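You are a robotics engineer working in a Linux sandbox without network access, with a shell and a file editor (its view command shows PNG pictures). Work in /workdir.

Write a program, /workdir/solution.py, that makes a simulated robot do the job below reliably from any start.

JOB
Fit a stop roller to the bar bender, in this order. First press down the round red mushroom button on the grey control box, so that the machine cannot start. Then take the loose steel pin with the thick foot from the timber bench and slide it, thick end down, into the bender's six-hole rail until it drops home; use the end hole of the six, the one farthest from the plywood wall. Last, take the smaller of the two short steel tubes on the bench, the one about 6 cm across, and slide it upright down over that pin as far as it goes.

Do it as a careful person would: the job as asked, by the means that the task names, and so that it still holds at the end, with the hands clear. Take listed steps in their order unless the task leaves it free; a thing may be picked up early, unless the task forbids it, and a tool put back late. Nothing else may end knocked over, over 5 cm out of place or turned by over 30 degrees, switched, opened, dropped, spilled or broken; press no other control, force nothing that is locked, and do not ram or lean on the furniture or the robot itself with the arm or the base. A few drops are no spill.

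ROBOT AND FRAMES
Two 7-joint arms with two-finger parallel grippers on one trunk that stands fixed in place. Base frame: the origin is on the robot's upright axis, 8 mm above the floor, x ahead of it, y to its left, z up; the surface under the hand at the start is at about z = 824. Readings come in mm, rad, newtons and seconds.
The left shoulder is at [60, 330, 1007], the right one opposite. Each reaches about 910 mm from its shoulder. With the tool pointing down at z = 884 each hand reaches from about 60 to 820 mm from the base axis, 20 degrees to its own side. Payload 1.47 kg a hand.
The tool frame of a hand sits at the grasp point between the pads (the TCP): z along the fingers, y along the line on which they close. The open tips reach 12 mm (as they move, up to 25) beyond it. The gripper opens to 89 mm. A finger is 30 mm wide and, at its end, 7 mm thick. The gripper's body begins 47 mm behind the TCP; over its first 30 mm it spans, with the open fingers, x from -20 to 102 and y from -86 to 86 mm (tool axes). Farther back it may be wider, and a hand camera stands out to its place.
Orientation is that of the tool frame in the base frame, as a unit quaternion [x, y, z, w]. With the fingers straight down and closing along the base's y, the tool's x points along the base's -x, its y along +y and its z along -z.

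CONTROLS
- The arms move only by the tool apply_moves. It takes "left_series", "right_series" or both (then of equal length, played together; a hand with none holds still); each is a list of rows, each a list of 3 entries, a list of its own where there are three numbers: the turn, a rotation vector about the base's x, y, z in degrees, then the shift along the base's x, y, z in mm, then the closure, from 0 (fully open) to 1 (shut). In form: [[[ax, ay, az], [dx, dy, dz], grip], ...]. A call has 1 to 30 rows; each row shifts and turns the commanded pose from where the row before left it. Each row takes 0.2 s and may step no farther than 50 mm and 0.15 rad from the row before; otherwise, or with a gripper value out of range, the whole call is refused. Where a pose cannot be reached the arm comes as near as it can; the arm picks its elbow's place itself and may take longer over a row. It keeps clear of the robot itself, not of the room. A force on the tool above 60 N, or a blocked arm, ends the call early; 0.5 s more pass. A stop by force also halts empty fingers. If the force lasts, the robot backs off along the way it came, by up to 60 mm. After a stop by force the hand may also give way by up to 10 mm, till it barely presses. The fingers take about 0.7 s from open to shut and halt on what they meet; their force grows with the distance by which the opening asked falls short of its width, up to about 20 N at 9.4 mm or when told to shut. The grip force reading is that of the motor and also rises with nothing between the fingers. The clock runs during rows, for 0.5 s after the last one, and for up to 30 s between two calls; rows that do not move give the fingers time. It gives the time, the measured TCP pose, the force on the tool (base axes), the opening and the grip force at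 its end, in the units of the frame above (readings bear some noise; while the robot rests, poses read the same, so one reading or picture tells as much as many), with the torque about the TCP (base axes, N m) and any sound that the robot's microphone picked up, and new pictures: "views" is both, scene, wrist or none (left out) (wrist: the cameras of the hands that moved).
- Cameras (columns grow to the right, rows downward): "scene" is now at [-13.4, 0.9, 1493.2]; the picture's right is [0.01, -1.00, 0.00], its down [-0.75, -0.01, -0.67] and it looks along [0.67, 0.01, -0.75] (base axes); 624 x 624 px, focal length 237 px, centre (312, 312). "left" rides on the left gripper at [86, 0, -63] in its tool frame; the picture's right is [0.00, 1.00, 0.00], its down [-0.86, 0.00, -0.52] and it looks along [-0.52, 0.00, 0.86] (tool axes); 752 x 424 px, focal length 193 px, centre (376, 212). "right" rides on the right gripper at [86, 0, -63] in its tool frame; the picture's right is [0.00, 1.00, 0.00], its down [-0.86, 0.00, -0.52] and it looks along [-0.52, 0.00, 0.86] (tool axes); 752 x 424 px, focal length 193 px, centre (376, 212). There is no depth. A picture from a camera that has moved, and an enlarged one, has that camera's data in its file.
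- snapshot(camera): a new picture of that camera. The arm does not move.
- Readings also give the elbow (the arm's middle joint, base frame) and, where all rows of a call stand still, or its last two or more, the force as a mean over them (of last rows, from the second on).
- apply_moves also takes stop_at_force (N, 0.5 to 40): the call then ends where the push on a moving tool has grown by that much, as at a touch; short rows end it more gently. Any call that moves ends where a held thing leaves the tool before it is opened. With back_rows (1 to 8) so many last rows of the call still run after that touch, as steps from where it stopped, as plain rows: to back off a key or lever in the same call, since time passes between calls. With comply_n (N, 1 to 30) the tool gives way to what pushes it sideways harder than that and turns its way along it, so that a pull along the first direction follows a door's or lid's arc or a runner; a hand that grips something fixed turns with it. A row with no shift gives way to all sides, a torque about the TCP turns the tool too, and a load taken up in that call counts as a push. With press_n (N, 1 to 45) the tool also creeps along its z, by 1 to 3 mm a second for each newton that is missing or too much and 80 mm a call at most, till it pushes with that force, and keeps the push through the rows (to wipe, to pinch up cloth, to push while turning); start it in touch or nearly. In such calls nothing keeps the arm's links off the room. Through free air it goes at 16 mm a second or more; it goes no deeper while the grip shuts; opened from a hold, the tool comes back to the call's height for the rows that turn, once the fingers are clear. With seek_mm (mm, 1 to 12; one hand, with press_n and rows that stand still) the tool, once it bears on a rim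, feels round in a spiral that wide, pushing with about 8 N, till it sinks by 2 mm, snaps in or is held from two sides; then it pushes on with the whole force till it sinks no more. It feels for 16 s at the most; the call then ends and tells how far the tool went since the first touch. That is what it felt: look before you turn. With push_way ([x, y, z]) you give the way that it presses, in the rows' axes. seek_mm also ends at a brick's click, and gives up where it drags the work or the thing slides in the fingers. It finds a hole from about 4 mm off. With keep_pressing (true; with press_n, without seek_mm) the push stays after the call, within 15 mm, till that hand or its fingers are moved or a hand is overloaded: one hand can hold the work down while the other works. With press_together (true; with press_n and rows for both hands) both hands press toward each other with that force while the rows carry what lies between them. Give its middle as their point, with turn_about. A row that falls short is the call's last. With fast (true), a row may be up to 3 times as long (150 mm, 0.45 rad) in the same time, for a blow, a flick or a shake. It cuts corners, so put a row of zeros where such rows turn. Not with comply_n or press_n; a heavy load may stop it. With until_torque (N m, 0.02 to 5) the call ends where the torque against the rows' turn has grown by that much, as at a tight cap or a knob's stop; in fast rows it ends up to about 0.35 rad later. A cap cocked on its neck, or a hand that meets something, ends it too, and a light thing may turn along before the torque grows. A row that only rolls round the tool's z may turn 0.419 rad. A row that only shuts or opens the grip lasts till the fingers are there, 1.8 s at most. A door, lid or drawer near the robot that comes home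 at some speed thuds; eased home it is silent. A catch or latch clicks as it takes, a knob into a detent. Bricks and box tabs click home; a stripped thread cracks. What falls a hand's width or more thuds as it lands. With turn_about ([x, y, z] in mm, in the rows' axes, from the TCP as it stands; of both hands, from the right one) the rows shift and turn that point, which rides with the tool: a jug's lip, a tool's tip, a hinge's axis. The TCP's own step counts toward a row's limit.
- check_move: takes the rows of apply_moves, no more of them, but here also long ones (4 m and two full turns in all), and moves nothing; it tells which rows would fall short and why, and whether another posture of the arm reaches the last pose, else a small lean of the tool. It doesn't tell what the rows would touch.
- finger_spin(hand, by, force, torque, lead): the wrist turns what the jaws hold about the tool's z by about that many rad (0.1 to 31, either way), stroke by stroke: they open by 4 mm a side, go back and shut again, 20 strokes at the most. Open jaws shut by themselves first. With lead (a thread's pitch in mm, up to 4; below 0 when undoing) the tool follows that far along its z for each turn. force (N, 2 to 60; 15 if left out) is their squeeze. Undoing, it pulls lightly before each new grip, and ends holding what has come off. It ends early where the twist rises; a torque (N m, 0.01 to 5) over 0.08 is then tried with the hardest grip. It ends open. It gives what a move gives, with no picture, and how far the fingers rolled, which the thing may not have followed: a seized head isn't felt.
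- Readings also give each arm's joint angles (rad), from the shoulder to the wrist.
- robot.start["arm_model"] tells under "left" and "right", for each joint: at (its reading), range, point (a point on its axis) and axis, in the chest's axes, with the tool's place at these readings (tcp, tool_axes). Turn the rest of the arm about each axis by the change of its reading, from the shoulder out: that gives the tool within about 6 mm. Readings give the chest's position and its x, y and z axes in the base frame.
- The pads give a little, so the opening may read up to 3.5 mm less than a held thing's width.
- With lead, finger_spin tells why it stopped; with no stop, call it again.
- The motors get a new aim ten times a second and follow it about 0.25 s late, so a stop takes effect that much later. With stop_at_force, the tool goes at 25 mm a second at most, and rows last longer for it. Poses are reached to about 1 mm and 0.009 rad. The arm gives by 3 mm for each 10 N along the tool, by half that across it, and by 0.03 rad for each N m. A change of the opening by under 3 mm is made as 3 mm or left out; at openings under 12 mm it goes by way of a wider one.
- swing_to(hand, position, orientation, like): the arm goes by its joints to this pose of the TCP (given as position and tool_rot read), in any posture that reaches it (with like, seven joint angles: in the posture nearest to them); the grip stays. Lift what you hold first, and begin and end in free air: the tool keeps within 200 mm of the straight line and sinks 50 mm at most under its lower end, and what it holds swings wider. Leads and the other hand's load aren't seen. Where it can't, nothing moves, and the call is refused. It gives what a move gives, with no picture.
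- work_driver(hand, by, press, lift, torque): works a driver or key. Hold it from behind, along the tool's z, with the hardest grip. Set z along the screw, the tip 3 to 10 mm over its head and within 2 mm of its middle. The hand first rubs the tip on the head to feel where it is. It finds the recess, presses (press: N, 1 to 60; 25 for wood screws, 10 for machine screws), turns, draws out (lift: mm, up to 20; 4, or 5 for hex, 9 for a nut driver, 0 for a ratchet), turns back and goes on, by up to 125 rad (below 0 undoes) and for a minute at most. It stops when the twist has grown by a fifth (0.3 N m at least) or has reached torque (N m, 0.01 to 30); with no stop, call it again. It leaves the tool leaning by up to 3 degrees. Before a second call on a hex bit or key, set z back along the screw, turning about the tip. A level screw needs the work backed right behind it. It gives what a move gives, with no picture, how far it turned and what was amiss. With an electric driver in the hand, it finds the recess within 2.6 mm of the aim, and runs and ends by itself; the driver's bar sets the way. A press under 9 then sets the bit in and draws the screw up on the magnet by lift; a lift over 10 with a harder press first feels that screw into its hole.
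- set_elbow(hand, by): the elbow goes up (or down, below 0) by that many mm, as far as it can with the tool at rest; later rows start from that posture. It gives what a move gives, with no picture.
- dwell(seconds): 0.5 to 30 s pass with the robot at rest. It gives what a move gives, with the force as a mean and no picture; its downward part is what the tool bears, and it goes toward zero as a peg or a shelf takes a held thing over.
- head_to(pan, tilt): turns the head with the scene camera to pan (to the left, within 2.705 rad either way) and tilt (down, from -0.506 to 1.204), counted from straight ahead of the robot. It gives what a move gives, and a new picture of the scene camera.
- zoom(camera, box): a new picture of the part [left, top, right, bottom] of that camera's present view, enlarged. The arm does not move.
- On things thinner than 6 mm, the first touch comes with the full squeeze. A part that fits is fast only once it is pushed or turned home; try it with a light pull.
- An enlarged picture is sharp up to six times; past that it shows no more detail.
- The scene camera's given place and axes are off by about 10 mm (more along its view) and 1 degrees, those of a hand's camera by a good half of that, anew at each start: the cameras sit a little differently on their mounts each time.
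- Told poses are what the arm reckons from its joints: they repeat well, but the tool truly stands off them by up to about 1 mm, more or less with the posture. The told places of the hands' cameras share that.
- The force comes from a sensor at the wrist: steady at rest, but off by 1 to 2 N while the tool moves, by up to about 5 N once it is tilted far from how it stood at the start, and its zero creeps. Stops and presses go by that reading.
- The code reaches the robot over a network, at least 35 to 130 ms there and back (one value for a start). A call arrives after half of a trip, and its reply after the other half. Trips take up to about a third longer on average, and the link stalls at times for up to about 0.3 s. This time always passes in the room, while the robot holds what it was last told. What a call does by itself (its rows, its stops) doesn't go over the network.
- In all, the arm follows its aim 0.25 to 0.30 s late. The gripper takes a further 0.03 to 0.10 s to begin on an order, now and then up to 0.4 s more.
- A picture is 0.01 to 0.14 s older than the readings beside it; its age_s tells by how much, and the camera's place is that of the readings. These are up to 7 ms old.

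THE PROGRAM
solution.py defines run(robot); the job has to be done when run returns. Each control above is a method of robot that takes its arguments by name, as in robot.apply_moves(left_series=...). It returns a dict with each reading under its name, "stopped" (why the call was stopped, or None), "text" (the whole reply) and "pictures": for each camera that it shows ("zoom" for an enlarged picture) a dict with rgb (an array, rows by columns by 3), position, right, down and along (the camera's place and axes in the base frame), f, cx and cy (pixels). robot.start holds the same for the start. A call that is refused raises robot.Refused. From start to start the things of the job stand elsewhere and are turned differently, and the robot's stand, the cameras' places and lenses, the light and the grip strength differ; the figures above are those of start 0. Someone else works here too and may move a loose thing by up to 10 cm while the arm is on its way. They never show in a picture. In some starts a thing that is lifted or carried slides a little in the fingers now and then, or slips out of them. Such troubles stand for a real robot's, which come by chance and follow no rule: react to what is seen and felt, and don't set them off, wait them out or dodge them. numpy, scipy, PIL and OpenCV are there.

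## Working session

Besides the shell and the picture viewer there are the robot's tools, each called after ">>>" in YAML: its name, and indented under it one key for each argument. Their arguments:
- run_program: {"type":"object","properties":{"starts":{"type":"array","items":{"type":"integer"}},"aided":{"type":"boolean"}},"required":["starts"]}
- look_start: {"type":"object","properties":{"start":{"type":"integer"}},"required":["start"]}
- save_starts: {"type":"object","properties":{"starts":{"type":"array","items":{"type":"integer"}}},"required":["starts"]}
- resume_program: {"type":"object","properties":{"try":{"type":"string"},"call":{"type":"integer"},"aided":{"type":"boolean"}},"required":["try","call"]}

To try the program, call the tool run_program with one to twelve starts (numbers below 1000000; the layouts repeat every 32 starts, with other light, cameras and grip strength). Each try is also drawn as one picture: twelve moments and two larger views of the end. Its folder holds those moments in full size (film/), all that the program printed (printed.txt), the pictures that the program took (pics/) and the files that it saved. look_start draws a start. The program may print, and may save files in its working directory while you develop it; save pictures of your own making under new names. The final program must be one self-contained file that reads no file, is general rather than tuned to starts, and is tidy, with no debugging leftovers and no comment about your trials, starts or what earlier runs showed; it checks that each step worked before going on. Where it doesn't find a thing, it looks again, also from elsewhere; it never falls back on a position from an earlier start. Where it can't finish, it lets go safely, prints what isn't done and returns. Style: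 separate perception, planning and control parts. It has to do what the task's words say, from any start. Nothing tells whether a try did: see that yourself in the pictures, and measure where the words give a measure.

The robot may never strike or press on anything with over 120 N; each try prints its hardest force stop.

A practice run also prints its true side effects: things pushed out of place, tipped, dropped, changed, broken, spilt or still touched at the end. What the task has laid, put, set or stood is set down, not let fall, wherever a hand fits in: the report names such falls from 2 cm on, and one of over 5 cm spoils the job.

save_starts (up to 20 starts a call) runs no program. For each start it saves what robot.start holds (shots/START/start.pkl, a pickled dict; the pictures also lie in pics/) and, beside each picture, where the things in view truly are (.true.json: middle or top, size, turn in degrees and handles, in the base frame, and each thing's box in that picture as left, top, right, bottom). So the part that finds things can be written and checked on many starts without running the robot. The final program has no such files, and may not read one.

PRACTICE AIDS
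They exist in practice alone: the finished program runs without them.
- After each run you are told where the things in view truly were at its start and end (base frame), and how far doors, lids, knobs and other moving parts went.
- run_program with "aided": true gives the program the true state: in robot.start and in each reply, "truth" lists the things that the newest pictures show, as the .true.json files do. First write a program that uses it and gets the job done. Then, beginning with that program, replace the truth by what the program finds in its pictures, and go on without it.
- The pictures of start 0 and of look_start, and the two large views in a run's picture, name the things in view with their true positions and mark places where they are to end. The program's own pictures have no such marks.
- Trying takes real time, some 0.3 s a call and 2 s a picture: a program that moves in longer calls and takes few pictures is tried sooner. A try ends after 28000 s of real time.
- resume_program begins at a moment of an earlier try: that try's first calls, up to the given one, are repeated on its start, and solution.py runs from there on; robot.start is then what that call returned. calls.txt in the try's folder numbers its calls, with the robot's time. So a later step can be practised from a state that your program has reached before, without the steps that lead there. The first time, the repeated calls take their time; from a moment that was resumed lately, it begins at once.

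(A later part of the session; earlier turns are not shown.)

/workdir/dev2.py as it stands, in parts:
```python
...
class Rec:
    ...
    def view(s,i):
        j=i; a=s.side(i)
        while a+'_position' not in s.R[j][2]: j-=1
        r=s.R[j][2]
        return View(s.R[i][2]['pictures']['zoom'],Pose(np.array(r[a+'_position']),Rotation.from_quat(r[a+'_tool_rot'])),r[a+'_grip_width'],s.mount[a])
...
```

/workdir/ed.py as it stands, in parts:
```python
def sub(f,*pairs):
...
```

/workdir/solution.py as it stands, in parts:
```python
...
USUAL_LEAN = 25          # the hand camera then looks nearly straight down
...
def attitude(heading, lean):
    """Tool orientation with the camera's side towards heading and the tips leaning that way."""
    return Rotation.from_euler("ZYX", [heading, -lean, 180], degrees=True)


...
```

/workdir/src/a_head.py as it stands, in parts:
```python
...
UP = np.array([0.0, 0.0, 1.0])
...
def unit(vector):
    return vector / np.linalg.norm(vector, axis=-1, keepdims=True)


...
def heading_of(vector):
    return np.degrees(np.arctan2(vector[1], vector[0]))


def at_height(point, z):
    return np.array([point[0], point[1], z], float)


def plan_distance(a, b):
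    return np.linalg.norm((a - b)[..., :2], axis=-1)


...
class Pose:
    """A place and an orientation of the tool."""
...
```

```bash
cd /workdir && sed -n 300,600p src/d_control.py; cat build.sh devwrap.py; cat summ.py lg.sh
```

```text
        raise Trouble("the button did not stay down")

    # -- taking and carrying

    def choose_grasp(self, name):
        """The best arm and grasp, and the thing as it is taken; the fitting arm is preferred."""
        bases = [Block(arm.shoulder, direction(0), 0, 0, 95, arm.shoulder[2] + 60)
                 for arm in self.arms]
        obstacles = self.obstacles(name) + self.site.channel_sides() + bases
        options = [(cost + 25 * (arm is not self.fitter), arm, pose, taken)
                   for arm in self.arms
                   for cost, pose, taken in rated_grasps(arm.shoulder, self.site, self.things[name],
                                                         obstacles, self.blocked)]
        if not options:
            raise Trouble(f"the {name} is out of reach")
        return min(options, key=lambda option: option[0])[1:]

    def grasp(self, name):
        """Takes hold of a thing; tells whether it was still there to be taken."""
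        arm, grasp, thing = self.choose_grasp(name)
        self.use(arm)
        drop = HOVER + thing.solid.grip_depth
        arm.set_fingers(passing_opening(thing.solid))
        self.travel(shifted(grasp, drop * UP))
        if not arm.is_at(shifted(grasp, drop * UP)):
            self.blocked.append(grasp)
            return False
        above = arm.look_at(thing.top, 60)
        seen = confirm(above, thing, 10, CLOSE_MATCH)
        if not seen:
            return False
        grasp = shifted(grasp, seen.top - thing.top)
        arm.settle(shifted(grasp, drop * UP))
        if arm.feel_down(drop, 6, 5) or not arm.is_at(grasp):
            self.blocked.append(grasp)
            return False
        beside = arm.look_at(seen.top - 20 * seen.axis, 62)
        if not confirm(beside, seen, 4, PARTIAL_MATCH):
            return False
        seen = refine([above, beside], seen, "xyz" if name in self.measured else "xyrl")
        self.things[name] = seen
        self.empty_force = arm.force
        arm.move_fingers(0)
        if abs(arm.opening - 2 * seen.solid.grip_radius) > 5:
            arm.move_fingers(passing_opening(seen.solid))
            return False
        self.measured.add(name)
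        self.held, self.route = (seen, arm.pose), []
        return True

    def held_thing(self):
        thing, tool = self.held
        return thing.carried(tool, self.arm.pose)

    def note_grip(self, widest_swing=36):
        """Looks how the thing now sits in the fingers."""
        arm, thing = self.arm, self.held_thing()
        if arm.opening < 1.5 * thing.solid.grip_radius:
            raise Slipped(f"the {thing.solid.name} has left the fingers")
        seen = track_in_hand(arm.look_at(thing.top - 25 * thing.axis, 62), thing, widest_swing)
        if seen:
            self.held = seen, arm.pose

    def grip_is_sound(self):
        """Whether the thing hangs free, upright and deep in the fingers."""
        self.note_grip()
        arm, thing = self.arm, self.held_thing()
        slide = thing.solid.grip_depth - (thing.top - arm.pose.position) @ thing.axis
        borne = (self.empty_force - arm.force)[2]
        return slide < 10 and thing.axis[2] > 0.995 and borne > 0.55 * thing.solid.weight

    def note_route(self, *poses):
        thing, tool = self.held
        self.route += [(thing.carried(tool, pose).foot, tool_heading(pose)) for pose in poses]

    def haul(self, goal):
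        """Moves the held thing, stopping if its pull changes; tells whether the grip held."""
        for _ in range(5):
            stopped = self.arm.feel_way(goal, 3.5)
            if not self.grip_is_sound():
                return False
            if not stopped:
                self.note_route(goal)
                return True
        return False

    def hoist(self, z):
        """Lifts the held thing's foot to a height; tells whether the grip held."""
        goal = shifted(self.arm.aim, max(z - self.held_thing().foot[2], 0) * UP)
        self.arm.move(goal, step=8, rest=1)
        self.note_route(goal)
        return self.grip_is_sound()

    def pose_over(self, point, gap, turn=0):
        """The pose that holds the thing upright with its foot this far over a point."""
        thing, tool = self.held
        return pose_to_stand(tool, thing, point + gap * UP, self.site.fitting_heading + turn)

    def way_to_edge(self, margin, turns=(0,)):
        arm, thing = self.arm, self.held_thing()
        return plan_crossing(arm.shoulder, self.site, arm.pose, thing,
                             self.obstacles(thing.solid.name), margin, turns)

    def carry(self, seat):
        """Brings the held thing to just above its seat's mouth; gives up if the grip fails."""
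        arm = self.arm
        if self.site.on_bench(self.held_thing()):
            z, edge = self.way_to_edge(37)
            sound = self.hoist(z) and self.haul(edge) and self.hoist(self.site.hole[2] + CARRY_GAP)
        else:
            sound = self.hoist(seat.mouth[2] + CARRY_GAP)
        if sound:
            over = self.pose_over(seat.mouth, CARRY_GAP)
            short = shifted(over, 0.42 * at_height(arm.aim.position - over.position, 0))
            arm.move(short, over, step=35, rest=1)
            self.note_route(short, over)
        return sound

    def pass_on(self):
        """Stands the held thing on a free spot of the bench where the fitting hand reaches it."""
        z, spot = self.way_to_edge(100, ANY_TURN)
        if self.hoist(z):
            self.haul(spot)
        self.set_down()

    def stand_up(self):
        """Stands a thing that was taken lying on a free spot of the bench."""
        arm, thing = self.arm, self.held_thing()
        lift = (thing.solid.length - 20) * (UP - 0.3 * thing.axis)
        arm.move(shifted(arm.aim, lift), step=8, rest=2)
        self.note_grip(90)
        z, spot = self.way_to_edge(100, ANY_TURN)
        self.hoist(z + 15)
        arm.move(shifted(spot, 10 * UP), step=20, rest=2)
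        self.note_grip()
        self.set_down()

    def set_down(self):
        """Stands the held thing on what lies under it."""
        arm, thing = self.arm, self.held_thing()
        if thing.axis[2] < 0.999:
            upright = pose_to_stand(arm.pose, thing, thing.foot + UP, tool_heading(arm.pose))
            arm.move(upright, step=8)
        arm.feel_down(max(thing.foot[2] - self.site.level_under(thing), 0) + 8, 4)

    def put_back(self):
        """Takes the held thing back along the way it came, and stands it on the bench."""
        thing, tool = self.held
        self.arm.move(*(pose_to_stand(tool, thing, foot, heading)
                         for foot, heading in reversed(self.route)), step=20)
        self.set_down()

    def thread(self, mouth, turn):
        """Starts the held thing into its seat."""
        arm = self.arm
        first, *others = plan_threading(self.pose_over(mouth, 0, turn), mouth, self.held[0].solid)
        arm.settle(shifted(first, 10 * UP), step=8)
        arm.feel_down(15, 3, 1.2)
        felt = (arm.aim.position - first.position)[2] * UP
        arm.work(*(shifted(pose, felt) for pose in others))

    def reached_bottom(self, seat):
        """Whether the held thing is all the way down, by feel or else by a look."""
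        thing = self.held_thing()
        if seat.holds(thing):
            return True
        return seat.holds(find_on_seat([self.arm.look_at(thing.top - 25 * UP, 62)],
                                       thing.solid, seat))

    def lower(self, seat):
        """Slides the held thing down from its seat's mouth until it rests at the bottom."""
        arm = self.arm
        for dx, dy, turn in ((0, 0, 0), (0, 0, 5), (2, 0, -5), (0, 2, 0), (-2, 0, 5), (0, -2, -5)):
            self.note_grip()
            if seat.depth(self.held_thing()) > -8:
                self.hoist(seat.mouth[2] + CARRY_GAP)
            self.thread(seat.mouth + (dx, dy, 0), turn)
            for force in (9, 12, 20):
                arm.feel_down(seat.travel - seat.depth(self.held_thing()) + 16, force, 4)
                if self.reached_bottom(seat):
                    return
            rise = seat.depth(self.held_thing()) + CARRY_GAP
            arm.move(shifted(arm.aim, rise * UP), step=6, rest=1)
        raise Trouble(f"the {self.held[0].solid.name} would not slide down under a firm push")

    def let_go(self):
        arm, thing = self.arm, self.held_thing()
        self.things[thing.solid.name], self.held = thing, None
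        arm.move_fingers(passing_opening(thing.solid) - 4)
        arm.move(shifted(arm.aim, (HOVER + thing.solid.grip_depth) * UP), step=20, rest=2)

    # -- the two fits

    def views_of(self, point, height):
        """Views of a place on the rail from two sides, with the hand turned as for fitting."""
        rotation = attitude(self.site.fitting_heading, USUAL_LEAN)
        self.use(self.fitter)
        if self.arm.opening < 50:
            self.arm.set_fingers(89)
        views = []
        for aside in (-60, 0):
            goal = Pose(point + height * UP + rotation.apply([0, aside, 0]), rotation)
            if plan_distance(self.arm.aim.position, point) > 80:
                self.travel(goal)
            else:
                self.arm.move(goal, rest=2)
            views.append(self.arm.look_at(point, 55))
        return views

    def look_at_seat(self, name, seat):
        """The thing as it sits in or on its seat, if that is where it was left, or None."""
        thing = self.things[name]
        if plan_distance(thing.foot, seat.mouth) > 40:
            return None
        views = self.views_of(at_height(seat.mouth, thing.top[2]), HOVER + 5)
        return find_on_seat(views, thing.solid, seat)

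    def attempt(self, name, seat):
        """One go at fetching a thing and seating it, which ends with the hand empty."""
        if not self.grasp(name):
            return
        try:
            if not self.things[name].stands:
                print(f"The {name} lies on its side; standing it up.")
                self.stand_up()
            elif self.arm is not self.fitter:
                print(f"Passing the {name} on to the {self.fitter.side} hand.")
                self.pass_on()
            elif self.carry(seat):
                self.lower(seat)
            else:
                print(f"The {name} slid in the fingers; taking it afresh.")
                self.set_down()
        except Slipped:
            print(f"The {name} slipped out of the fingers; looking for it.")
        self.let_go()

    def bring(self, name, seat):
        """Seats a thing, going after it again if it is moved or slips."""
        if self.things[name].score < FAR_MATCH:
            self.things[name] = self.relocate(name)
        for _ in range(14):
            self.attempt(name, seat)
            seated = self.look_at_seat(name, seat)
            self.things[name] = seated or self.relocate(name)
            if seat.holds(seated):
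                print(f"The {name} is home, {seat.depth(seated):.0f} mm down.")
                return
        raise Trouble(f"the {name} could not be seated")

    def fit_pin(self):
        hole = refine(self.views_of(self.site.hole, 125), Thing(HOLE, self.site.hole, UP), "xyzr")
        if hole.score < CLOSE_MATCH:
            raise Trouble("the end hole was not seen from close by")
        self.site.hole = hole.foot
        self.bring("pin", Seat(hole.foot, HOLE_DEPTH))

    def fit_tube(self):
        self.bring("tube", Seat(self.things["pin"].top, SHANK_LENGTH))

    def withdraw(self):
        """Puts back what is still held and takes the hand clear of the work."""
        try:
            if self.held:
                self.put_back()
        finally:
            if self.held:
                self.let_go()
            self.park()


def run(robot):
    job = Job(robot)
    steps = [("look the workplace over", job.survey), ("press the stop button", job.press_button),
             ("fit the pin", job.fit_pin), ("fit the tube", job.fit_tube)]
    try:
        while steps:
            steps[0][1]()
            steps.pop(0)
    except (Trouble, robot.Refused) as trouble:
        print(f"Not done: {', '.join(name for name, _ in steps)} ({trouble}).")
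    try:
        job.withdraw()
    except (Trouble, robot.Refused) as trouble:
        print(f"The hand did not withdraw as planned ({trouble}).")
cat src/a_*.py src/b_*.py src/c_*.py src/d_*.py "$@" > solution.py; python3 -m py_compile solution.py

# ---- development wrapper
import pickle, sys, time
np.set_printoptions(precision=1, suppress=True)
_log=open('log.txt','w'); _rec=[]; _T={}
def LOG(*a): print(*a,file=_log,flush=True)
def _fmt(x):
    if isinstance(x,Thing): return f"<{x.solid.name} foot{x.foot} top{x.top} ax{np.round(x.axis*100).astype(int)} D{2*x.solid.radius:.1f} s{x.score:.2f}>"
    if isinstance(x,Arm): return x.side
    if isinstance(x,Pose): return f"<pose {x.position} h{tool_heading(x):.0f} l{np.degrees(np.arcsin(x.rotation.apply([1,0,0])[2])):.0f}>"
    if isinstance(x,(list,tuple)): return ' '.join(_fmt(k) for k in x[:3])
    return str(x)
def _truth(): return ' '.join(f"{n.split()[-1]}{_T[n]['centre']}t{_T[n]['tilt']}" for n in ('spare stop pin','small roller bush') if n in _T)
def _wrap(f,name):
    def g(*a,**k):
        r=f(*a,**k); LOG('  =',name,_fmt(r)); return r
    return g
for _n in 'bench_height find_controls find_rail confirm track_in_hand plan_crossing plan_press find_standing find_lying find_on_seat'.split():
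    if _n in globals(): globals()[_n]=_wrap(globals()[_n],_n)
for _n in 'choose_grasp pass_on stand_up grasp carry lower let_go press_button relocate'.split(): setattr(Job,_n,_wrap(getattr(Job,_n),_n))
class _Proxy:
    def __init__(s,r): s.r=r; s.start=r.start; s.Refused=r.Refused; _rec.append(('start',{},r.start))
    def __getattr__(s,n):
        def call(**k):
            r=getattr(s.r,n)(**k); _rec.append((n,k,r))
            for t in r.get('truth') or []: _T[t['name']]=t
            if n=='zoom': LOG(len(_rec)-1,'zoom',_truth()); return r
            h=k.get('hand') or ('right' if 'right_series' in k else 'left')
            if n=='swing_to': k={'swing':np.degrees(r[h+'_joint angles']).round()}
            extra=[l[:170] for l in r['text'].split('\n') if not l.startswith(('left_','right_','chest','head','clock','truth')) and 'joints allow' not in l]
            extra=[l.replace('the force on the tool changed by as much as was asked; the commanded pose now lies on the row\'s line, as far along as the tool got','touch') for l in extra]
            LOG(len(_rec)-1,r['clock'],h[0],{a:b for a,b in k.items() if 'series' not in a} or '',r[h+'_position'],'F',r[h+'_ft_force'],'w',r[h+'_grip_width'],*extra)
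            return r
        return call
_run=run
def run(robot):
    try: _run(_Proxy(robot))
    finally: pickle.dump(_rec,open('rec.pkl','wb'))
import sys,glob,re
for d in sorted(glob.glob(f'runs/{sys.argv[1]}_start*'),key=lambda d:int(d.split('start')[1])):
    L=open(d+'/log.txt').read()
    print(d.split('_')[1],'threads',L.count("{'stop_at_force': 9}"),'push12/20',len(re.findall(r" l \{'stop_at_force': 12",L)),L.count("{'stop_at_force': 20}"),'graspF',L.count('grasp False'),'carryF',L.count('carry False'),'left',L.count('left the tool'),'lost',L.count('track_in_hand None'),'|',' '.join(l for l in open(d+'/printed.txt').read().split('\n') if 'slid in' not in l).replace('The pin is home,','P').replace('mm down.','').replace('The tube is home,','T')[-250:])
sed "s/'push_way': \[0, 0, -1\],\?//; s/the left tool went since the first touch//; s/stopped in row//; s/(left hand)//; s/stop_at_force/sf/; s/stops so far.* N//" runs/$1/log.txt | cut -c1-${2:-170}
```

```bash
cd /workdir && cat ed.py && python3 - <<'EOF'
from ed import sub
sub('c', """    return 230 < stretch < LONGEST_STRETCH and abs(roll) < 176
""", """    return SHORTEST_STRETCH < stretch < LONGEST_STRETCH and abs(roll) < 176
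""",
"""LONGEST_STRETCH = 640    # shoulder to wrist
""", """SHORTEST_STRETCH = 200   # shoulder to wrist
LONGEST_STRETCH = 640
""",
"""            strain = max(stretch - 590, 0) + 8 * max(abs(roll) - 150, 0) + 8 * max(across - 270, 0)
            repeats = sum(plan_distance(pose.position, other.position) < 15
                          and abs(pose.rotation.apply([0, 1, 0]) @ other.rotation.apply([0, 1, 0])) > 0.92
                          for other in blocked)
""", """            strain = (max(stretch - 590, 0) + 8 * max(235 - stretch, 0)
                      + 8 * max(abs(roll) - 150, 0) + 8 * max(across - 270, 0))
            repeats = sum(plan_distance(pose.position, other.position) < 15
                          and abs(pose.closing_line @ other.closing_line) > 0.92
                          for other in blocked)
""",
"""    return heading_of(np.cross(UP, pose.rotation.apply([0, 1, 0])))
""", """    return heading_of(np.cross(UP, pose.closing_line))
""",
"""    for retreat, turn in itertools.product(range(0, 400, 20), (0, -30, 30)):
        rotation = attitude(heading + turn, USUAL_LEAN)
        place = eye + retreat * unit(at_height(shoulder * (1, 0.4, 1) + (420, 0, 0) - eye, 0) + 1e-6)
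        pose = Pose(place - rotation.apply([86, 0, -63]), rotation)
""", """    inward = unit(at_height(shoulder * (1, 0.4, 1) + (420, 0, 0) - eye, 0) + 1e-6)
    for retreat, turn in itertools.product(range(0, 400, 20), (0, -30, 30)):
        rotation = attitude(heading + turn, USUAL_LEAN)
        pose = Pose(eye + retreat * inward - rotation.apply(CAMERA_PLACE), rotation)
""")
sub('a', """    rotation: Rotation

""", """    rotation: Rotation

    @property
    def closing_line(self):
        return self.rotation.apply([0, 1, 0])

""", """UP = np.array([0.0, 0.0, 1.0])
""", """UP = np.array([0.0, 0.0, 1.0])
CAMERA_PLACE = (86, 0, -63)    # of a hand's camera, in the tool frame
""")
sub('b', "view.tool, view.tool.rotation.apply([0, 1, 0])", "view.tool, view.tool.closing_line")
sub('d', "self.pose.rotation.apply([86, 0, -63])", "self.pose.rotation.apply(CAMERA_PLACE)")
EOF
awk 'length>100 {print FILENAME": "FNR}' src/*.py; sh build.sh devwrap.py; python3 -m pyflakes solution.py 2>&1 | head; sed -n 36,56p src/a_head.py
```

```text
def sub(f,*pairs):
    f='src/'+{'a':'a_head','b':'b_perception','c':'c_planning','d':'d_control'}[f]+'.py' if len(f)==1 else f
    s=open(f).read()
    for a,b in zip(pairs[::2],pairs[1::2]):
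        if isinstance(a,tuple):
            i=s.index(a[0]); j=s.index(a[1],i+1) if a[1] else len(s); s=s[:i]+b+s[j:]
        else:
            assert s.count(a)==1,(s.count(a),a); s=s.replace(a,b)
    open(f,'w').write(s)
python3.13: No module named pyflakes


def plan_distance(a, b):
    return np.linalg.norm((a - b)[..., :2], axis=-1)


@dataclass
class Pose:
    """A place and an orientation of the tool."""
    position: np.ndarray
    rotation: Rotation

    @property
    def closing_line(self):
        return self.rotation.apply([0, 1, 0])


def finger_reach(opening):
    """How far the finger tips stand out beyond the grasp point at this opening."""
    return np.interp(opening, [0, 25, 40, 65, 89], [24.5, 25, 24, 20, 12])
```

>>> run_program:
  starts: [181,186,168,176,161,162,164,165,166,167,169,170]

```text
start 181: the program ran to its end; ended at 293 s after 123 calls; force stops 0; side effects: none; picture: runs/048_start181/film.png
truly, at the start (base frame, mm): emergency stop middle [678.0, -371.0, 944.0], slid to 0.0 (shut 0.0, open 8.0); spare stop pin middle [509.0, 46.0, 893.0], turned -171.0 degrees; first pin rail hole top [580.0, 297.0, 801.0], turned -7.0 degrees; small roller bush middle [557.0, -289.0, 863.0], turned -92.0 degrees
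truly, at the end (base frame, mm): emergency stop middle [678.0, -371.0, 936.0], slid to 8.0 (shut 0.0, open 8.0); spare stop pin middle [580.0, 297.0, 861.0], turned -171.0 degrees; first pin rail hole top [580.0, 297.0, 801.0], turned -7.0 degrees; small roller bush middle [580.0, 297.0, 889.0], turned -136.0 degrees; large open stirrup leg middle [469.0, 489.0, 893.0], turned to 0.0 degrees (shut 0.0, open 50.0); large open stirrup leg middle [469.0, 490.0, 881.0], turned to 0.0 degrees (shut 0.0, open 50.0); rusty large open stirrup leg middle [469.0, 488.0, 869.0], turned to 0.0 degrees (shut 0.0, open 50.0); large open stirrup leg middle [469.0, 491.0, 857.0], turned to -0.0 degrees (shut 0.0, open 50.0); lump of scale middle [468.0, 583.0, 791.0], turned -6.0 degrees; lump of scale middle [458.0, 552.0, 791.0], turned 88.0 degrees
truly, parts that move: emergency stop slides from 0 (shut) to 8 (open) mm: 0 at the start, 0 to 8 on the way, 8 at the end; large open stirrup leg turns from 0 (shut) to 50 (open) degrees: 0 at the start, 0 to 0 on the way, 0 at the end; large open stirrup leg turns from 0 (shut) to 50 (open) degrees: 0 at the start, 0 to 0 on the way, 0 at the end; rusty large open stirrup leg turns from 0 (shut) to 50 (open) degrees: 0 at the start, 0 to 0 on the way, 0 at the end; large open stirrup leg turns from 0 (shut) to 50 (open) degrees: -0 at the start, -0 to -0 on the way, -0 at the end; large open stirrup inner bend turns from 0 (shut) to 50 (open) degrees: 0 at the start, 0 to 0 on the way, 0 at the end; large open stirrup inner bend turns from 0 (shut) to 50 (open) degrees: 0 at the start, 0 to 0 on the way, 0 at the end; rusty large open stirrup inner bend turns from 0 (shut) to 50 (open) degrees: 0 at the start, 0 to 0 on the way, 0 at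 the end
The pin is home, 50 mm down.
Passing the tube on to the left hand.
The tube is home, 62 mm down.

start 186: the program ran to its end; ended at 354 s after 162 calls; force stops 0; side effects: none; picture: runs/048_start186/film.png
truly, at the start (base frame, mm): emergency stop middle [706.0, -418.0, 934.0], slid to 0.0 (shut 0.0, open 8.0); spare stop pin middle [691.0, 40.0, 884.0], turned -93.0 degrees; first pin rail hole top [606.0, 250.0, 792.0], turned -7.0 degrees; small roller bush middle [559.0, -336.0, 851.0], turned -43.0 degrees
truly, at the end (base frame, mm): emergency stop middle [706.0, -418.0, 926.0], slid to 8.0 (shut 0.0, open 8.0); spare stop pin middle [607.0, 249.0, 852.0], turned -90.0 degrees; first pin rail hole top [606.0, 250.0, 792.0], turned -7.0 degrees; small roller bush middle [608.0, 249.0, 877.0], turned 25.0 degrees; large open stirrup leg middle [494.0, 441.0, 884.0], turned to 0.0 degrees (shut 0.0, open 50.0); large open stirrup leg middle [494.0, 442.0, 872.0], turned to -0.0 degrees (shut 0.0, open 50.0); rusty large open stirrup leg middle [494.0, 440.0, 860.0], turned to 0.0 degrees (shut 0.0, open 50.0)
truly, parts that move: emergency stop slides from 0 (shut) to 8 (open) mm: 0 at the start, 0 to 8 on the way, 8 at the end; large open stirrup leg turns from 0 (shut) to 50 (open) degrees: 0 at the start, 0 to 0 on the way, 0 at the end; large open stirrup leg turns from 0 (shut) to 50 (open) degrees: -0 at the start, -0 to -0 on the way, -0 at the end; rusty large open stirrup leg turns from 0 (shut) to 50 (open) degrees: 0 at the start, 0 to 0 on the way, 0 at the end; large open stirrup leg turns from 0 (shut) to 50 (open) degrees: -0 at the start, -0 to -0 on the way, -0 at the end; large open stirrup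 inner bend turns from 0 (shut) to 50 (open) degrees: 0 at the start, 0 to 0 on the way, 0 at the end; large open stirrup inner bend turns from 0 (shut) to 50 (open) degrees: 0 at the start, 0 to 0 on the way, 0 at the end; rusty large open stirrup inner bend turns from 0 (shut) to 50 (open) degrees: 0 at the start, 0 to 0 on the way, 0 at the end
The pin is home, 49 mm down.
Passing the tube on to the left hand.
Passing the tube on to the left hand.
The tube slipped out of the fingers; looking for it.
The tube is home, 62 mm down.

start 168: the program ran to its end; ended at 248 s after 98 calls; force stops 0; side effects: none; picture: runs/048_start168/film.png
truly, at the start (base frame, mm): emergency stop middle [721.0, -200.0, 939.0], slid to 0.0 (shut 0.0, open 8.0); spare stop pin middle [505.0, 86.0, 889.0], turned -33.0 degrees; first pin rail hole top [476.0, 429.0, 797.0], turned 6.0 degrees; small roller bush middle [434.0, -12.0, 856.0], turned -73.0 degrees; return key middle [657.0, -207.0, 921.0], slid to -0.0 (shut 0.0, open 5.0); bend angle dial middle [712.0, -111.0, 926.0], turned to 50.0 degrees (shut 0.0, open 100.0); mains isolator middle [702.0, -21.0, 926.0], turned to 0.0 degrees (shut 0.0, open 90.0)
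truly, at the end (base frame, mm): emergency stop middle [721.0, -200.0, 931.0], slid to 8.0 (shut 0.0, open 8.0); spare stop pin middle [478.0, 429.0, 857.0], turned -33.0 degrees; first pin rail hole top [476.0, 429.0, 797.0], turned 6.0 degrees; small roller bush middle [478.0, 429.0, 882.0], turned -73.0 degrees; large open stirrup leg middle [325.0, 591.0, 888.0], turned to 0.0 degrees (shut 0.0, open 50.0); large open stirrup leg middle [325.0, 592.0, 876.0], turned to 0.0 degrees (shut 0.0, open 50.0); rusty large open stirrup leg middle [326.0, 590.0, 864.0], turned to 0.0 degrees (shut 0.0, open 50.0); large open stirrup leg middle [325.0, 593.0, 852.0], turned to -0.0 degrees (shut 0.0, open 50.0); lump of scale middle [300.0, 651.0, 787.0], turned 101.0 degrees; lump of scale middle [313.0, 620.0, 786.0], turned 137.0 degrees; lump of scale middle [303.0, 683.0, 786.0], turned 7.0 degrees
truly, parts that move: emergency stop slides from 0 (shut) to 8 (open) mm: 0 at the start, 0 to 8 on the way, 8 at the end; return key slides from 0 (shut) to 5 (open) mm: -0 at the start, -0 to -0 on the way, -0 at the end; bend angle dial turns from 0 (shut) to 100 (open) degrees: 50 at the start, 50 to 50 on the way, 50 at the end; mains isolator turns from 0 (shut) to 90 (open) degrees: 0 at the start, 0 to 0 on the way, 0 at the end; large open stirrup leg turns from 0 (shut) to 50 (open) degrees: 0 at the start, 0 to 0 on the way, 0 at the end; large open stirrup leg turns from 0 (shut) to 50 (open) degrees: 0 at the start, 0 to 0 on the way, 0 at the end; rusty large open stirrup leg turns from 0 (shut) to 50 (open) degrees: 0 at the start, 0 to 0 on the way, 0 at the end; large open stirrup leg turns from 0 (shut) to 50 (open) degrees: -0 at the start, -0 to -0 on the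 way, -0 at the end
The pin is home, 49 mm down.
The tube is home, 63 mm down.

start 176: the program ran to its end; ended at 262 s after 108 calls; force stops 0; side effects: none; picture: runs/048_start176/film.png
truly, at the start (base frame, mm): emergency stop middle [720.0, -330.0, 932.0], slid to 0.0 (shut 0.0, open 8.0); spare stop pin middle [751.0, 115.0, 882.0], turned -137.0 degrees; first pin rail hole top [529.0, 317.0, 790.0], turned 1.0 degrees; small roller bush middle [377.0, -204.0, 850.0], turned -70.0 degrees
truly, at the end (base frame, mm): emergency stop middle [720.0, -330.0, 924.0], slid to 8.0 (shut 0.0, open 8.0); spare stop pin middle [529.0, 318.0, 850.0], turned -138.0 degrees; first pin rail hole top [529.0, 317.0, 790.0], turned 1.0 degrees; small roller bush middle [528.0, 317.0, 876.0], turned -70.0 degrees; large open stirrup leg middle [392.0, 492.0, 882.0], turned to 0.0 degrees (shut 0.0, open 50.0); large open stirrup leg middle [391.0, 493.0, 870.0], turned to 0.0 degrees (shut 0.0, open 50.0); rusty large open stirrup leg middle [392.0, 490.0, 858.0], turned to 0.0 degrees (shut 0.0, open 50.0); large open stirrup leg middle [391.0, 493.0, 846.0], turned to -0.0 degrees (shut 0.0, open 50.0); lump of scale middle [377.0, 585.0, 780.0], turned 2.0 degrees; lump of scale middle [372.0, 553.0, 780.0], turned 96.0 degrees; lump of scale middle [382.0, 522.0, 780.0], turned 132.0 degrees
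truly, parts that move: emergency stop slides from 0 (shut) to 8 (open) mm: 0 at the start, 0 to 8 on the way, 8 at the end; large open stirrup leg turns from 0 (shut) to 50 (open) degrees: 0 at the start, 0 to 0 on the way, 0 at the end; large open stirrup leg turns from 0 (shut) to 50 (open) degrees: 0 at the start, 0 to 0 on the way, 0 at the end; rusty large open stirrup leg turns from 0 (shut) to 50 (open) degrees: 0 at the start, 0 to 0 on the way, 0 at the end; large open stirrup leg turns from 0 (shut) to 50 (open) degrees: -0 at the start, -0 to -0 on the way, -0 at the end; bending disc turns from 0 (shut) to 180 (open) degrees: 47.5 at the start, 47.5 to 47.5 on the way, 47.5 at the end; large open stirrup inner bend turns from 0 (shut) to 50 (open) degrees: 0 at the start, 0 to 0 on the way, 0 at the end; large open stirrup inner bend turns from 0 (shut) to 50 (open) degrees: 0 at the start, 0 to 0 on the way, 0 at the end
The pin is home, 49 mm down.
The tube is home, 62 mm down.

start 161: the program ran to its end; ended at 249 s after 99 calls; force stops 0; side effects: none; picture: runs/048_start161/film.png
truly, at the start (base frame, mm): emergency stop middle [634.0, -410.0, 946.0], slid to 0.0 (shut 0.0, open 8.0); spare stop pin middle [578.0, -18.0, 896.0], turned 144.0 degrees; first pin rail hole top [529.0, 257.0, 804.0], turned -6.0 degrees; small roller bush middle [536.0, -178.0, 866.0], turned -31.0 degrees
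truly, at the end (base frame, mm): emergency stop middle [634.0, -410.0, 938.0], slid to 8.0 (shut 0.0, open 8.0); spare stop pin middle [529.0, 256.0, 864.0], turned 147.0 degrees; first pin rail hole top [529.0, 257.0, 804.0], turned -6.0 degrees; small roller bush middle [529.0, 255.0, 892.0], turned -46.0 degrees; large open stirrup leg middle [416.0, 447.0, 895.0], turned to 0.0 degrees (shut 0.0, open 50.0); large open stirrup leg middle [416.0, 448.0, 883.0], turned to 0.0 degrees (shut 0.0, open 50.0); rusty large open stirrup leg middle [416.0, 446.0, 871.0], turned to 0.0 degrees (shut 0.0, open 50.0); large open stirrup leg middle [416.0, 449.0, 859.0], turned to -0.0 degrees (shut 0.0, open 50.0); lump of scale middle [414.0, 542.0, 793.0], turned -5.0 degrees; lump of scale middle [406.0, 511.0, 794.0], turned 89.0 degrees; tape measure middle [558.0, -553.0, 868.0], turned 14.0 degrees; thin straight rod middle [502.0, -790.0, 839.0], turned -6.0 degrees; lump of scale middle [410.0, 479.0, 793.0], turned 124.0 degrees
truly, parts that move: emergency stop slides from 0 (shut) to 8 (open) mm: 0 at the start, 0 to 8 on the way, 8 at the end; return key slides from 0 (shut) to 5 (open) mm: -0 at the start, -0 to -0 on the way, -0 at the end; large open stirrup leg turns from 0 (shut) to 50 (open) degrees: 0 at the start, 0 to 0 on the way, 0 at the end; large open stirrup leg turns from 0 (shut) to 50 (open) degrees: 0 at the start, 0 to 0 on the way, 0 at the end; rusty large open stirrup leg turns from 0 (shut) to 50 (open) degrees: 0 at the start, 0 to 0 on the way, 0 at the end; large open stirrup leg turns from 0 (shut) to 50 (open) degrees: -0 at the start, -0 to -0 on the way, -0 at the end; large open stirrup inner bend turns from 0 (shut) to 50 (open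) degrees: 0 at the start, 0 to 0 on the way, 0 at the end; large open stirrup inner bend turns from 0 (shut) to 50 (open) degrees: 0 at the start, 0 to 0 on the way, 0 at the end
The pin is home, 50 mm down.
The tube is home, 61 mm down.

start 162: the program ran to its end; ended at 249 s after 99 calls; force stops 0; side effects: none; picture: runs/048_start162/film.png
truly, at the start (base frame, mm): emergency stop middle [712.0, -277.0, 937.0], slid to 0.0 (shut 0.0, open 8.0); spare stop pin middle [376.0, 98.0, 887.0], turned 140.0 degrees; first pin rail hole top [511.0, 368.0, 795.0], turned 2.0 degrees; small roller bush middle [488.0, -189.0, 854.0], turned 20.0 degrees
truly, at the end (base frame, mm): emergency stop middle [712.0, -277.0, 929.0], slid to 8.0 (shut 0.0, open 8.0); spare stop pin middle [512.0, 368.0, 855.0], turned 140.0 degrees; first pin rail hole top [511.0, 368.0, 795.0], turned 2.0 degrees; small roller bush middle [512.0, 369.0, 880.0], turned 20.0 degrees; large open stirrup leg middle [372.0, 540.0, 887.0], turned to 0.0 degrees (shut 0.0, open 50.0); large open stirrup leg middle [371.0, 541.0, 875.0], turned to 0.0 degrees (shut 0.0, open 50.0); rusty large open stirrup leg middle [372.0, 539.0, 863.0], turned to 0.0 degrees (shut 0.0, open 50.0); large open stirrup leg middle [371.0, 542.0, 851.0], turned to -0.0 degrees (shut 0.0, open 50.0); lump of scale middle [351.0, 600.0, 785.0], turned -83.0 degrees; lump of scale middle [356.0, 633.0, 784.0], turned 3.0 degrees; lump of scale middle [361.0, 570.0, 784.0], turned 132.0 degrees; lump of scale middle [361.0, 506.0, 785.0], turned 159.0 degrees
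truly, parts that move: emergency stop slides from 0 (shut) to 8 (open) mm: 0 at the start, 0 to 8 on the way, 8 at the end; large open stirrup leg turns from 0 (shut) to 50 (open) degrees: 0 at the start, 0 to 0 on the way, 0 at the end; large open stirrup leg turns from 0 (shut) to 50 (open) degrees: 0 at the start, 0 to 0 on the way, 0 at the end; rusty large open stirrup leg turns from 0 (shut) to 50 (open) degrees: 0 at the start, 0 to 0 on the way, 0 at the end; large open stirrup leg turns from 0 (shut) to 50 (open) degrees: -0 at the start, -0 to -0 on the way, -0 at the end; bending disc turns from 0 (shut) to 180 (open) degrees: 47.5 at the start, 47.5 to 47.5 on the way, 47.5 at the end; large open stirrup inner bend turns from 0 (shut) to 50 (open) degrees: 0 at the start, 0 to 0 on the way, 0 at the end; large open stirrup inner bend turns from 0 (shut) to 50 (open) degrees: 0 at the start, 0 to 0 on the way, 0 at the end
The pin is home, 50 mm down.
The tube is home, 63 mm down.

start 164: the program ran to its end; ended at 259 s after 106 calls; force stops 0; side effects: none; picture: runs/048_start164/film.png
truly, at the start (base frame, mm): emergency stop middle [770.0, -291.0, 950.0], slid to 0.0 (shut 0.0, open 8.0); spare stop pin middle [658.0, -7.0, 900.0], turned -55.0 degrees; first pin rail hole top [529.0, 340.0, 808.0], turned 6.0 degrees; small roller bush middle [426.0, -148.0, 867.0], turned -104.0 degrees
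truly, at the end (base frame, mm): emergency stop middle [770.0, -291.0, 942.0], slid to 8.0 (shut 0.0, open 8.0); spare stop pin middle [530.0, 340.0, 868.0], turned -54.0 degrees; first pin rail hole top [529.0, 340.0, 808.0], turned 6.0 degrees; small roller bush middle [530.0, 339.0, 893.0], turned -103.0 degrees; large open stirrup leg middle [379.0, 503.0, 900.0], turned to 0.0 degrees (shut 0.0, open 50.0); large open stirrup leg middle [379.0, 504.0, 888.0], turned to 0.0 degrees (shut 0.0, open 50.0); rusty large open stirrup leg middle [380.0, 502.0, 876.0], turned to 0.0 degrees (shut 0.0, open 50.0); large open stirrup leg middle [379.0, 505.0, 864.0], turned to 0.0 degrees (shut 0.0, open 50.0); lump of scale middle [358.0, 595.0, 798.0], turned 7.0 degrees; lump of scale middle [355.0, 563.0, 798.0], turned 101.0 degrees; lump of scale middle [370.0, 468.0, 797.0], turned 162.0 degrees
truly, parts that move: emergency stop slides from 0 (shut) to 8 (open) mm: 0 at the start, 0 to 8 on the way, 8 at the end; large open stirrup leg turns from 0 (shut) to 50 (open) degrees: 0 at the start, 0 to 0 on the way, 0 at the end; large open stirrup leg turns from 0 (shut) to 50 (open) degrees: 0 at the start, 0 to 0 on the way, 0 at the end; rusty large open stirrup leg turns from 0 (shut) to 50 (open) degrees: 0 at the start, 0 to 0 on the way, 0 at the end; large open stirrup leg turns from 0 (shut) to 50 (open) degrees: -0 at the start, -0 to -0 on the way, 0 at the end; large open stirrup inner bend turns from 0 (shut) to 50 (open) degrees: 0 at the start, 0 to 0 on the way, 0 at the end; large open stirrup inner bend turns from 0 (shut) to 50 (open) degrees: 0 at the start, 0 to 0 on the way, 0 at the end; rusty large open stirrup inner bend turns from 0 (shut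) to 50 (open) degrees: 0 at the start, 0 to 0 on the way, 0 at the end
The pin is home, 49 mm down.
The tube is home, 62 mm down.

start 165: the program ran to its end; ended at 283 s after 130 calls; force stops 0; side effects: none; picture: runs/048_start165/film.png
truly, at the start (base frame, mm): emergency stop middle [727.0, -289.0, 936.0], slid to 0.0 (shut 0.0, open 8.0); spare stop pin middle [679.0, 10.0, 886.0], turned 121.0 degrees; first pin rail hole top [512.0, 350.0, 794.0], turned 4.0 degrees; small roller bush middle [442.0, -113.0, 853.0], turned -69.0 degrees
truly, at the end (base frame, mm): emergency stop middle [727.0, -289.0, 928.0], slid to 8.0 (shut 0.0, open 8.0); spare stop pin middle [513.0, 351.0, 854.0], turned 119.0 degrees; first pin rail hole top [512.0, 350.0, 794.0], turned 4.0 degrees; small roller bush middle [514.0, 351.0, 879.0], turned -77.0 degrees; large open stirrup leg middle [368.0, 519.0, 885.0], turned to -0.0 degrees (shut 0.0, open 50.0); large open stirrup leg middle [368.0, 520.0, 873.0], turned to 0.0 degrees (shut 0.0, open 50.0); rusty large open stirrup leg middle [368.0, 518.0, 861.0], turned to 0.0 degrees (shut 0.0, open 50.0); large open stirrup leg middle [368.0, 521.0, 849.0], turned to -0.0 degrees (shut 0.0, open 50.0); lump of scale middle [350.0, 612.0, 783.0], turned 5.0 degrees; lump of scale middle [346.0, 580.0, 783.0], turned 98.0 degrees; lump of scale middle [357.0, 549.0, 782.0], turned 134.0 degrees
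truly, parts that move: emergency stop slides from 0 (shut) to 8 (open) mm: 0 at the start, 0 to 8 on the way, 8 at the end; large open stirrup leg turns from 0 (shut) to 50 (open) degrees: -0 at the start, -0 to -0 on the way, -0 at the end; large open stirrup leg turns from 0 (shut) to 50 (open) degrees: 0 at the start, 0 to 0 on the way, 0 at the end; rusty large open stirrup leg turns from 0 (shut) to 50 (open) degrees: 0 at the start, 0 to 0 on the way, 0 at the end; large open stirrup leg turns from 0 (shut) to 50 (open) degrees: -0 at the start, -0 to -0 on the way, -0 at the end; bending disc turns from 0 (shut) to 180 (open) degrees: 47.5 at the start, 47.5 to 47.5 on the way, 47.5 at the end; large open stirrup inner bend turns from 0 (shut) to 50 (open) degrees: 0 at the start, 0 to 0 on the way, 0 at the end; large open stirrup inner bend turns from 0 (shut) to 50 (open) degrees: 0 at the start, 0 to 0 on the way, 0 at the end
The pin is home, 50 mm down.
The tube slid in the fingers; taking it afresh.
The tube is home, 63 mm down.

start 166: the program ran to its end; ended at 260 s after 108 calls; force stops 0; side effects: none; picture: runs/048_start166/film.png
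truly, at the start (base frame, mm): emergency stop middle [674.0, -308.0, 946.0], slid to 0.0 (shut 0.0, open 8.0); spare stop pin middle [639.0, -28.0, 896.0], turned -31.0 degrees; first pin rail hole top [464.0, 334.0, 804.0], turned 3.0 degrees; small roller bush middle [456.0, -198.0, 863.0], turned -137.0 degrees; return key middle [610.0, -311.0, 928.0], slid to -0.0 (shut 0.0, open 5.0); mains isolator middle [665.0, -128.0, 933.0], turned to 0.0 degrees (shut 0.0, open 90.0); bend angle dial middle [669.0, -218.0, 933.0], turned to 50.0 degrees (shut 0.0, open 100.0)
truly, at the end (base frame, mm): emergency stop middle [674.0, -308.0, 938.0], slid to 8.0 (shut 0.0, open 8.0); spare stop pin middle [464.0, 333.0, 864.0], turned 0.0 degrees; first pin rail hole top [464.0, 334.0, 804.0], turned 3.0 degrees; small roller bush middle [465.0, 333.0, 889.0], turned -151.0 degrees; large open stirrup leg middle [321.0, 504.0, 895.0], turned to 0.0 degrees (shut 0.0, open 50.0); large open stirrup leg middle [321.0, 505.0, 883.0], turned to 0.0 degrees (shut 0.0, open 50.0); rusty large open stirrup leg middle [322.0, 503.0, 871.0], turned to 0.0 degrees (shut 0.0, open 50.0); large open stirrup leg middle [321.0, 505.0, 859.0], turned to -0.0 degrees (shut 0.0, open 50.0); lump of scale middle [304.0, 597.0, 793.0], turned 4.0 degrees; lump of scale middle [300.0, 565.0, 793.0], turned 98.0 degrees; lump of scale middle [311.0, 534.0, 793.0], turned 133.0 degrees
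truly, parts that move: emergency stop slides from 0 (shut) to 8 (open) mm: 0 at the start, 0 to 8 on the way, 8 at the end; return key slides from 0 (shut) to 5 (open) mm: -0 at the start, -0 to -0 on the way, -0 at the end; mains isolator turns from 0 (shut) to 90 (open) degrees: 0 at the start, 0 to 0 on the way, 0 at the end; bend angle dial turns from 0 (shut) to 100 (open) degrees: 50 at the start, 50 to 50 on the way, 50 at the end; large open stirrup leg turns from 0 (shut) to 50 (open) degrees: 0 at the start, 0 to 0 on the way, 0 at the end; large open stirrup leg turns from 0 (shut) to 50 (open) degrees: 0 at the start, 0 to 0 on the way, 0 at the end; rusty large open stirrup leg turns from 0 (shut) to 50 (open) degrees: 0 at the start, 0 to 0 on the way, 0 at the end; large open stirrup leg turns from 0 (shut) to 50 (open) degrees: -0 at the start, -0 to -0 on the way, -0 at the end
The pin is home, 52 mm down.
The tube is home, 62 mm down.

start 167: the program ran to its end; ended at 260 s after 110 calls; force stops 0; side effects: none; picture: runs/048_start167/film.png
truly, at the start (base frame, mm): emergency stop middle [668.0, -288.0, 941.0], slid to 0.0 (shut 0.0, open 8.0); spare stop pin middle [356.0, 141.0, 891.0], turned 89.0 degrees; first pin rail hole top [455.0, 353.0, 799.0], turned 3.0 degrees; small roller bush middle [424.0, -210.0, 860.0], turned -120.0 degrees; return key middle [604.0, -291.0, 923.0], slid to -0.0 (shut 0.0, open 5.0); bend angle dial middle [663.0, -198.0, 928.0], turned to 50.0 degrees (shut 0.0, open 100.0); mains isolator middle [658.0, -108.0, 928.0], turned to 0.0 degrees (shut 0.0, open 90.0)
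truly, at the end (base frame, mm): emergency stop middle [668.0, -288.0, 933.0], slid to 8.0 (shut 0.0, open 8.0); spare stop pin middle [457.0, 353.0, 859.0], turned 87.0 degrees; first pin rail hole top [455.0, 353.0, 799.0], turned 3.0 degrees; small roller bush middle [457.0, 352.0, 886.0], turned -120.0 degrees; large open stirrup leg middle [312.0, 522.0, 890.0], turned to 0.0 degrees (shut 0.0, open 50.0); large open stirrup leg middle [312.0, 523.0, 878.0], turned to 0.0 degrees (shut 0.0, open 50.0); rusty large open stirrup leg middle [313.0, 521.0, 866.0], turned to 0.0 degrees (shut 0.0, open 50.0); large open stirrup leg middle [312.0, 524.0, 854.0], turned to -0.0 degrees (shut 0.0, open 50.0); lump of scale middle [295.0, 615.0, 788.0], turned 4.0 degrees; lump of scale middle [291.0, 583.0, 788.0], turned 98.0 degrees; lump of scale middle [301.0, 552.0, 788.0], turned 134.0 degrees; lump of scale middle [294.0, 520.0, 789.0], turned 155.0 degrees; lump of scale middle [302.0, 487.0, 788.0], turned 160.0 degrees
truly, parts that move: emergency stop slides from 0 (shut) to 8 (open) mm: 0 at the start, 0 to 8 on the way, 8 at the end; return key slides from 0 (shut) to 5 (open) mm: -0 at the start, -0 to -0 on the way, -0 at the end; bend angle dial turns from 0 (shut) to 100 (open) degrees: 50 at the start, 50 to 50 on the way, 50 at the end; mains isolator turns from 0 (shut) to 90 (open) degrees: 0 at the start, 0 to 0 on the way, 0 at the end; large open stirrup leg turns from 0 (shut) to 50 (open) degrees: 0 at the start, 0 to 0 on the way, 0 at the end; large open stirrup leg turns from 0 (shut) to 50 (open) degrees: 0 at the start, 0 to 0 on the way, 0 at the end; rusty large open stirrup leg turns from 0 (shut) to 50 (open) degrees: 0 at the start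, 0 to 0 on the way, 0 at the end; large open stirrup leg turns from 0 (shut) to 50 (open) degrees: -0 at the start, -0 to -0 on the way, -0 at the end
The pin is home, 49 mm down.
The tube is home, 60 mm down.

start 169: the program ran to its end; ended at 257 s after 105 calls; force stops 0; side effects: none; picture: runs/048_start169/film.png
truly, at the start (base frame, mm): emergency stop middle [734.0, -283.0, 939.0], slid to 0.0 (shut 0.0, open 8.0); spare stop pin middle [589.0, 5.0, 889.0], turned 88.0 degrees; first pin rail hole top [485.0, 345.0, 797.0], turned 7.0 degrees; small roller bush middle [437.0, -60.0, 857.0], turned -5.0 degrees
truly, at the end (base frame, mm): emergency stop middle [734.0, -283.0, 931.0], slid to 8.0 (shut 0.0, open 8.0); spare stop pin middle [484.0, 344.0, 857.0], turned 89.0 degrees; first pin rail hole top [485.0, 345.0, 797.0], turned 7.0 degrees; small roller bush middle [485.0, 343.0, 883.0], turned -5.0 degrees; large open stirrup leg middle [332.0, 506.0, 889.0], turned to 0.0 degrees (shut 0.0, open 50.0); large open stirrup leg middle [332.0, 507.0, 877.0], turned to 0.0 degrees (shut 0.0, open 50.0); rusty large open stirrup leg middle [333.0, 504.0, 865.0], turned to 0.0 degrees (shut 0.0, open 50.0); large open stirrup leg middle [332.0, 507.0, 853.0], turned to 0.0 degrees (shut 0.0, open 50.0); lump of scale middle [309.0, 597.0, 786.0], turned 8.0 degrees; lump of scale middle [307.0, 565.0, 787.0], turned 102.0 degrees; lump of scale middle [320.0, 535.0, 786.0], turned 137.0 degrees; lump of scale middle [314.0, 502.0, 787.0], turned 159.0 degrees
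truly, parts that move: emergency stop slides from 0 (shut) to 8 (open) mm: 0 at the start, 0 to 8 on the way, 8 at the end; large open stirrup leg turns from 0 (shut) to 50 (open) degrees: 0 at the start, 0 to 0 on the way, 0 at the end; large open stirrup leg turns from 0 (shut) to 50 (open) degrees: 0 at the start, 0 to 0 on the way, 0 at the end; rusty large open stirrup leg turns from 0 (shut) to 50 (open) degrees: 0 at the start, 0 to 0 on the way, 0 at the end; large open stirrup leg turns from 0 (shut) to 50 (open) degrees: -0 at the start, -0 to -0 on the way, -0 at the end; bending disc turns from 0 (shut) to 180 (open) degrees: 47.5 at the start, 47.5 to 47.5 on the way, 47.5 at the end; large open stirrup inner bend turns from 0 (shut) to 50 (open) degrees: 0 at the start, 0 to 0 on the way, 0 at the end; large open stirrup inner bend turns from 0 (shut) to 50 (open) degrees: 0 at the start, 0 to 0 on the way, 0 at the end
The pin is home, 49 mm down.
The tube is home, 62 mm down.

start 170: the program did not end by itself; ended at 76 s after 32 calls; force stops 0; side effects: none; picture: runs/048_start170/film.png
truly, at the start (base frame, mm): emergency stop middle [731.0, -262.0, 943.0], slid to 0.0 (shut 0.0, open 8.0); spare stop pin middle [367.0, 166.0, 893.0], turned -136.0 degrees; first pin rail hole top [543.0, 387.0, 801.0], turned 1.0 degrees; small roller bush middle [462.0, -28.0, 862.0], turned -126.0 degrees
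truly, at the end (base frame, mm): emergency stop middle [731.0, -262.0, 943.0], slid to 0.0 (shut 0.0, open 8.0); spare stop pin middle [367.0, 166.0, 893.0], turned -136.0 degrees; first pin rail hole top [543.0, 387.0, 801.0], turned 1.0 degrees; small roller bush middle [462.0, -28.0, 862.0], turned -126.0 degrees; return key middle [666.0, -263.0, 925.0], slid to -0.0 (shut 0.0, open 5.0); bend angle dial middle [730.0, -172.0, 930.0], turned to 50.0 degrees (shut 0.0, open 100.0); mains isolator middle [728.0, -82.0, 930.0], turned to 0.0 degrees (shut 0.0, open 90.0); large open stirrup leg middle [406.0, 561.0, 892.0], turned to -0.0 degrees (shut 0.0, open 50.0); large open stirrup leg middle [406.0, 562.0, 880.0], turned to 0.0 degrees (shut 0.0, open 50.0); rusty large open stirrup leg middle [407.0, 560.0, 868.0], turned to 0.0 degrees (shut 0.0, open 50.0); tape measure middle [675.0, -413.0, 866.0], turned 21.0 degrees; large open stirrup leg middle [406.0, 563.0, 856.0], turned to -0.0 degrees (shut 0.0, open 50.0); lump of scale middle [387.0, 623.0, 791.0], turned 96.0 degrees; lump of scale middle [392.0, 655.0, 790.0], turned 2.0 degrees; lump of scale middle [396.0, 592.0, 790.0], turned 131.0 degrees; lump of scale middle [395.0, 527.0, 790.0], turned 158.0 degrees
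truly, parts that move: emergency stop slides from 0 (shut) to 8 (open) mm: 0 at the start, 0 to 0 on the way, 0 at the end; large open stirrup leg turns from 0 (shut) to 50 (open) degrees: -0 at the start, -0 to -0 on the way, -0 at the end; large open stirrup leg turns from 0 (shut) to 50 (open) degrees: 0 at the start, 0 to 0 on the way, 0 at the end; rusty large open stirrup leg turns from 0 (shut) to 50 (open) degrees: 0 at the start, 0 to 0 on the way, 0 at the end; large open stirrup leg turns from 0 (shut) to 50 (open) degrees: -0 at the start, -0 to -0 on the way, -0 at the end; large open stirrup inner bend turns from 0 (shut) to 50 (open) degrees: 0 at the start, 0 to 0 on the way, 0 at the end; large open stirrup inner bend turns from 0 (shut) to 50 (open) degrees: 0 at the start, 0 to 0 on the way, 0 at the end; rusty large open stirrup inner bend turns from 0 (shut) to 50 (open) degrees: 0 at the start, 0 to 0 on the way, 0 at the end
```

```bash
cd /workdir && cat runs/048_start170/printed.txt | tail -30; tail -8 runs/048_start170/log.txt | cut -c1-200; tail -3 runs/048_start170/calls.txt; ls runs/048_start170
```

```text
25 62.1 r  [419.8, 60.5, 1129.7] F [0.2, -0.2, 0.0] w 88.7
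26 zoom 
27 67.2 r  [540.0, 110.2, 1129.2] F [-0.9, 0.9, 0.0] w 88.7
28 zoom 
29 73.0 r  [449.6, -19.6, 1129.8] F [0.1, -0.3, 0.0] w 88.7
30 zoom 
31 76.2 r  [560.2, -200.3, 1129.8] F [-0.6, -0.4, 0.0] w 88.7
32 zoom 
30 73.0 s zoom
31 76.2 s apply_moves
32 76.3 s zoom
calls.txt
film
film.png
log.txt
pics
printed.txt
solution.py
```

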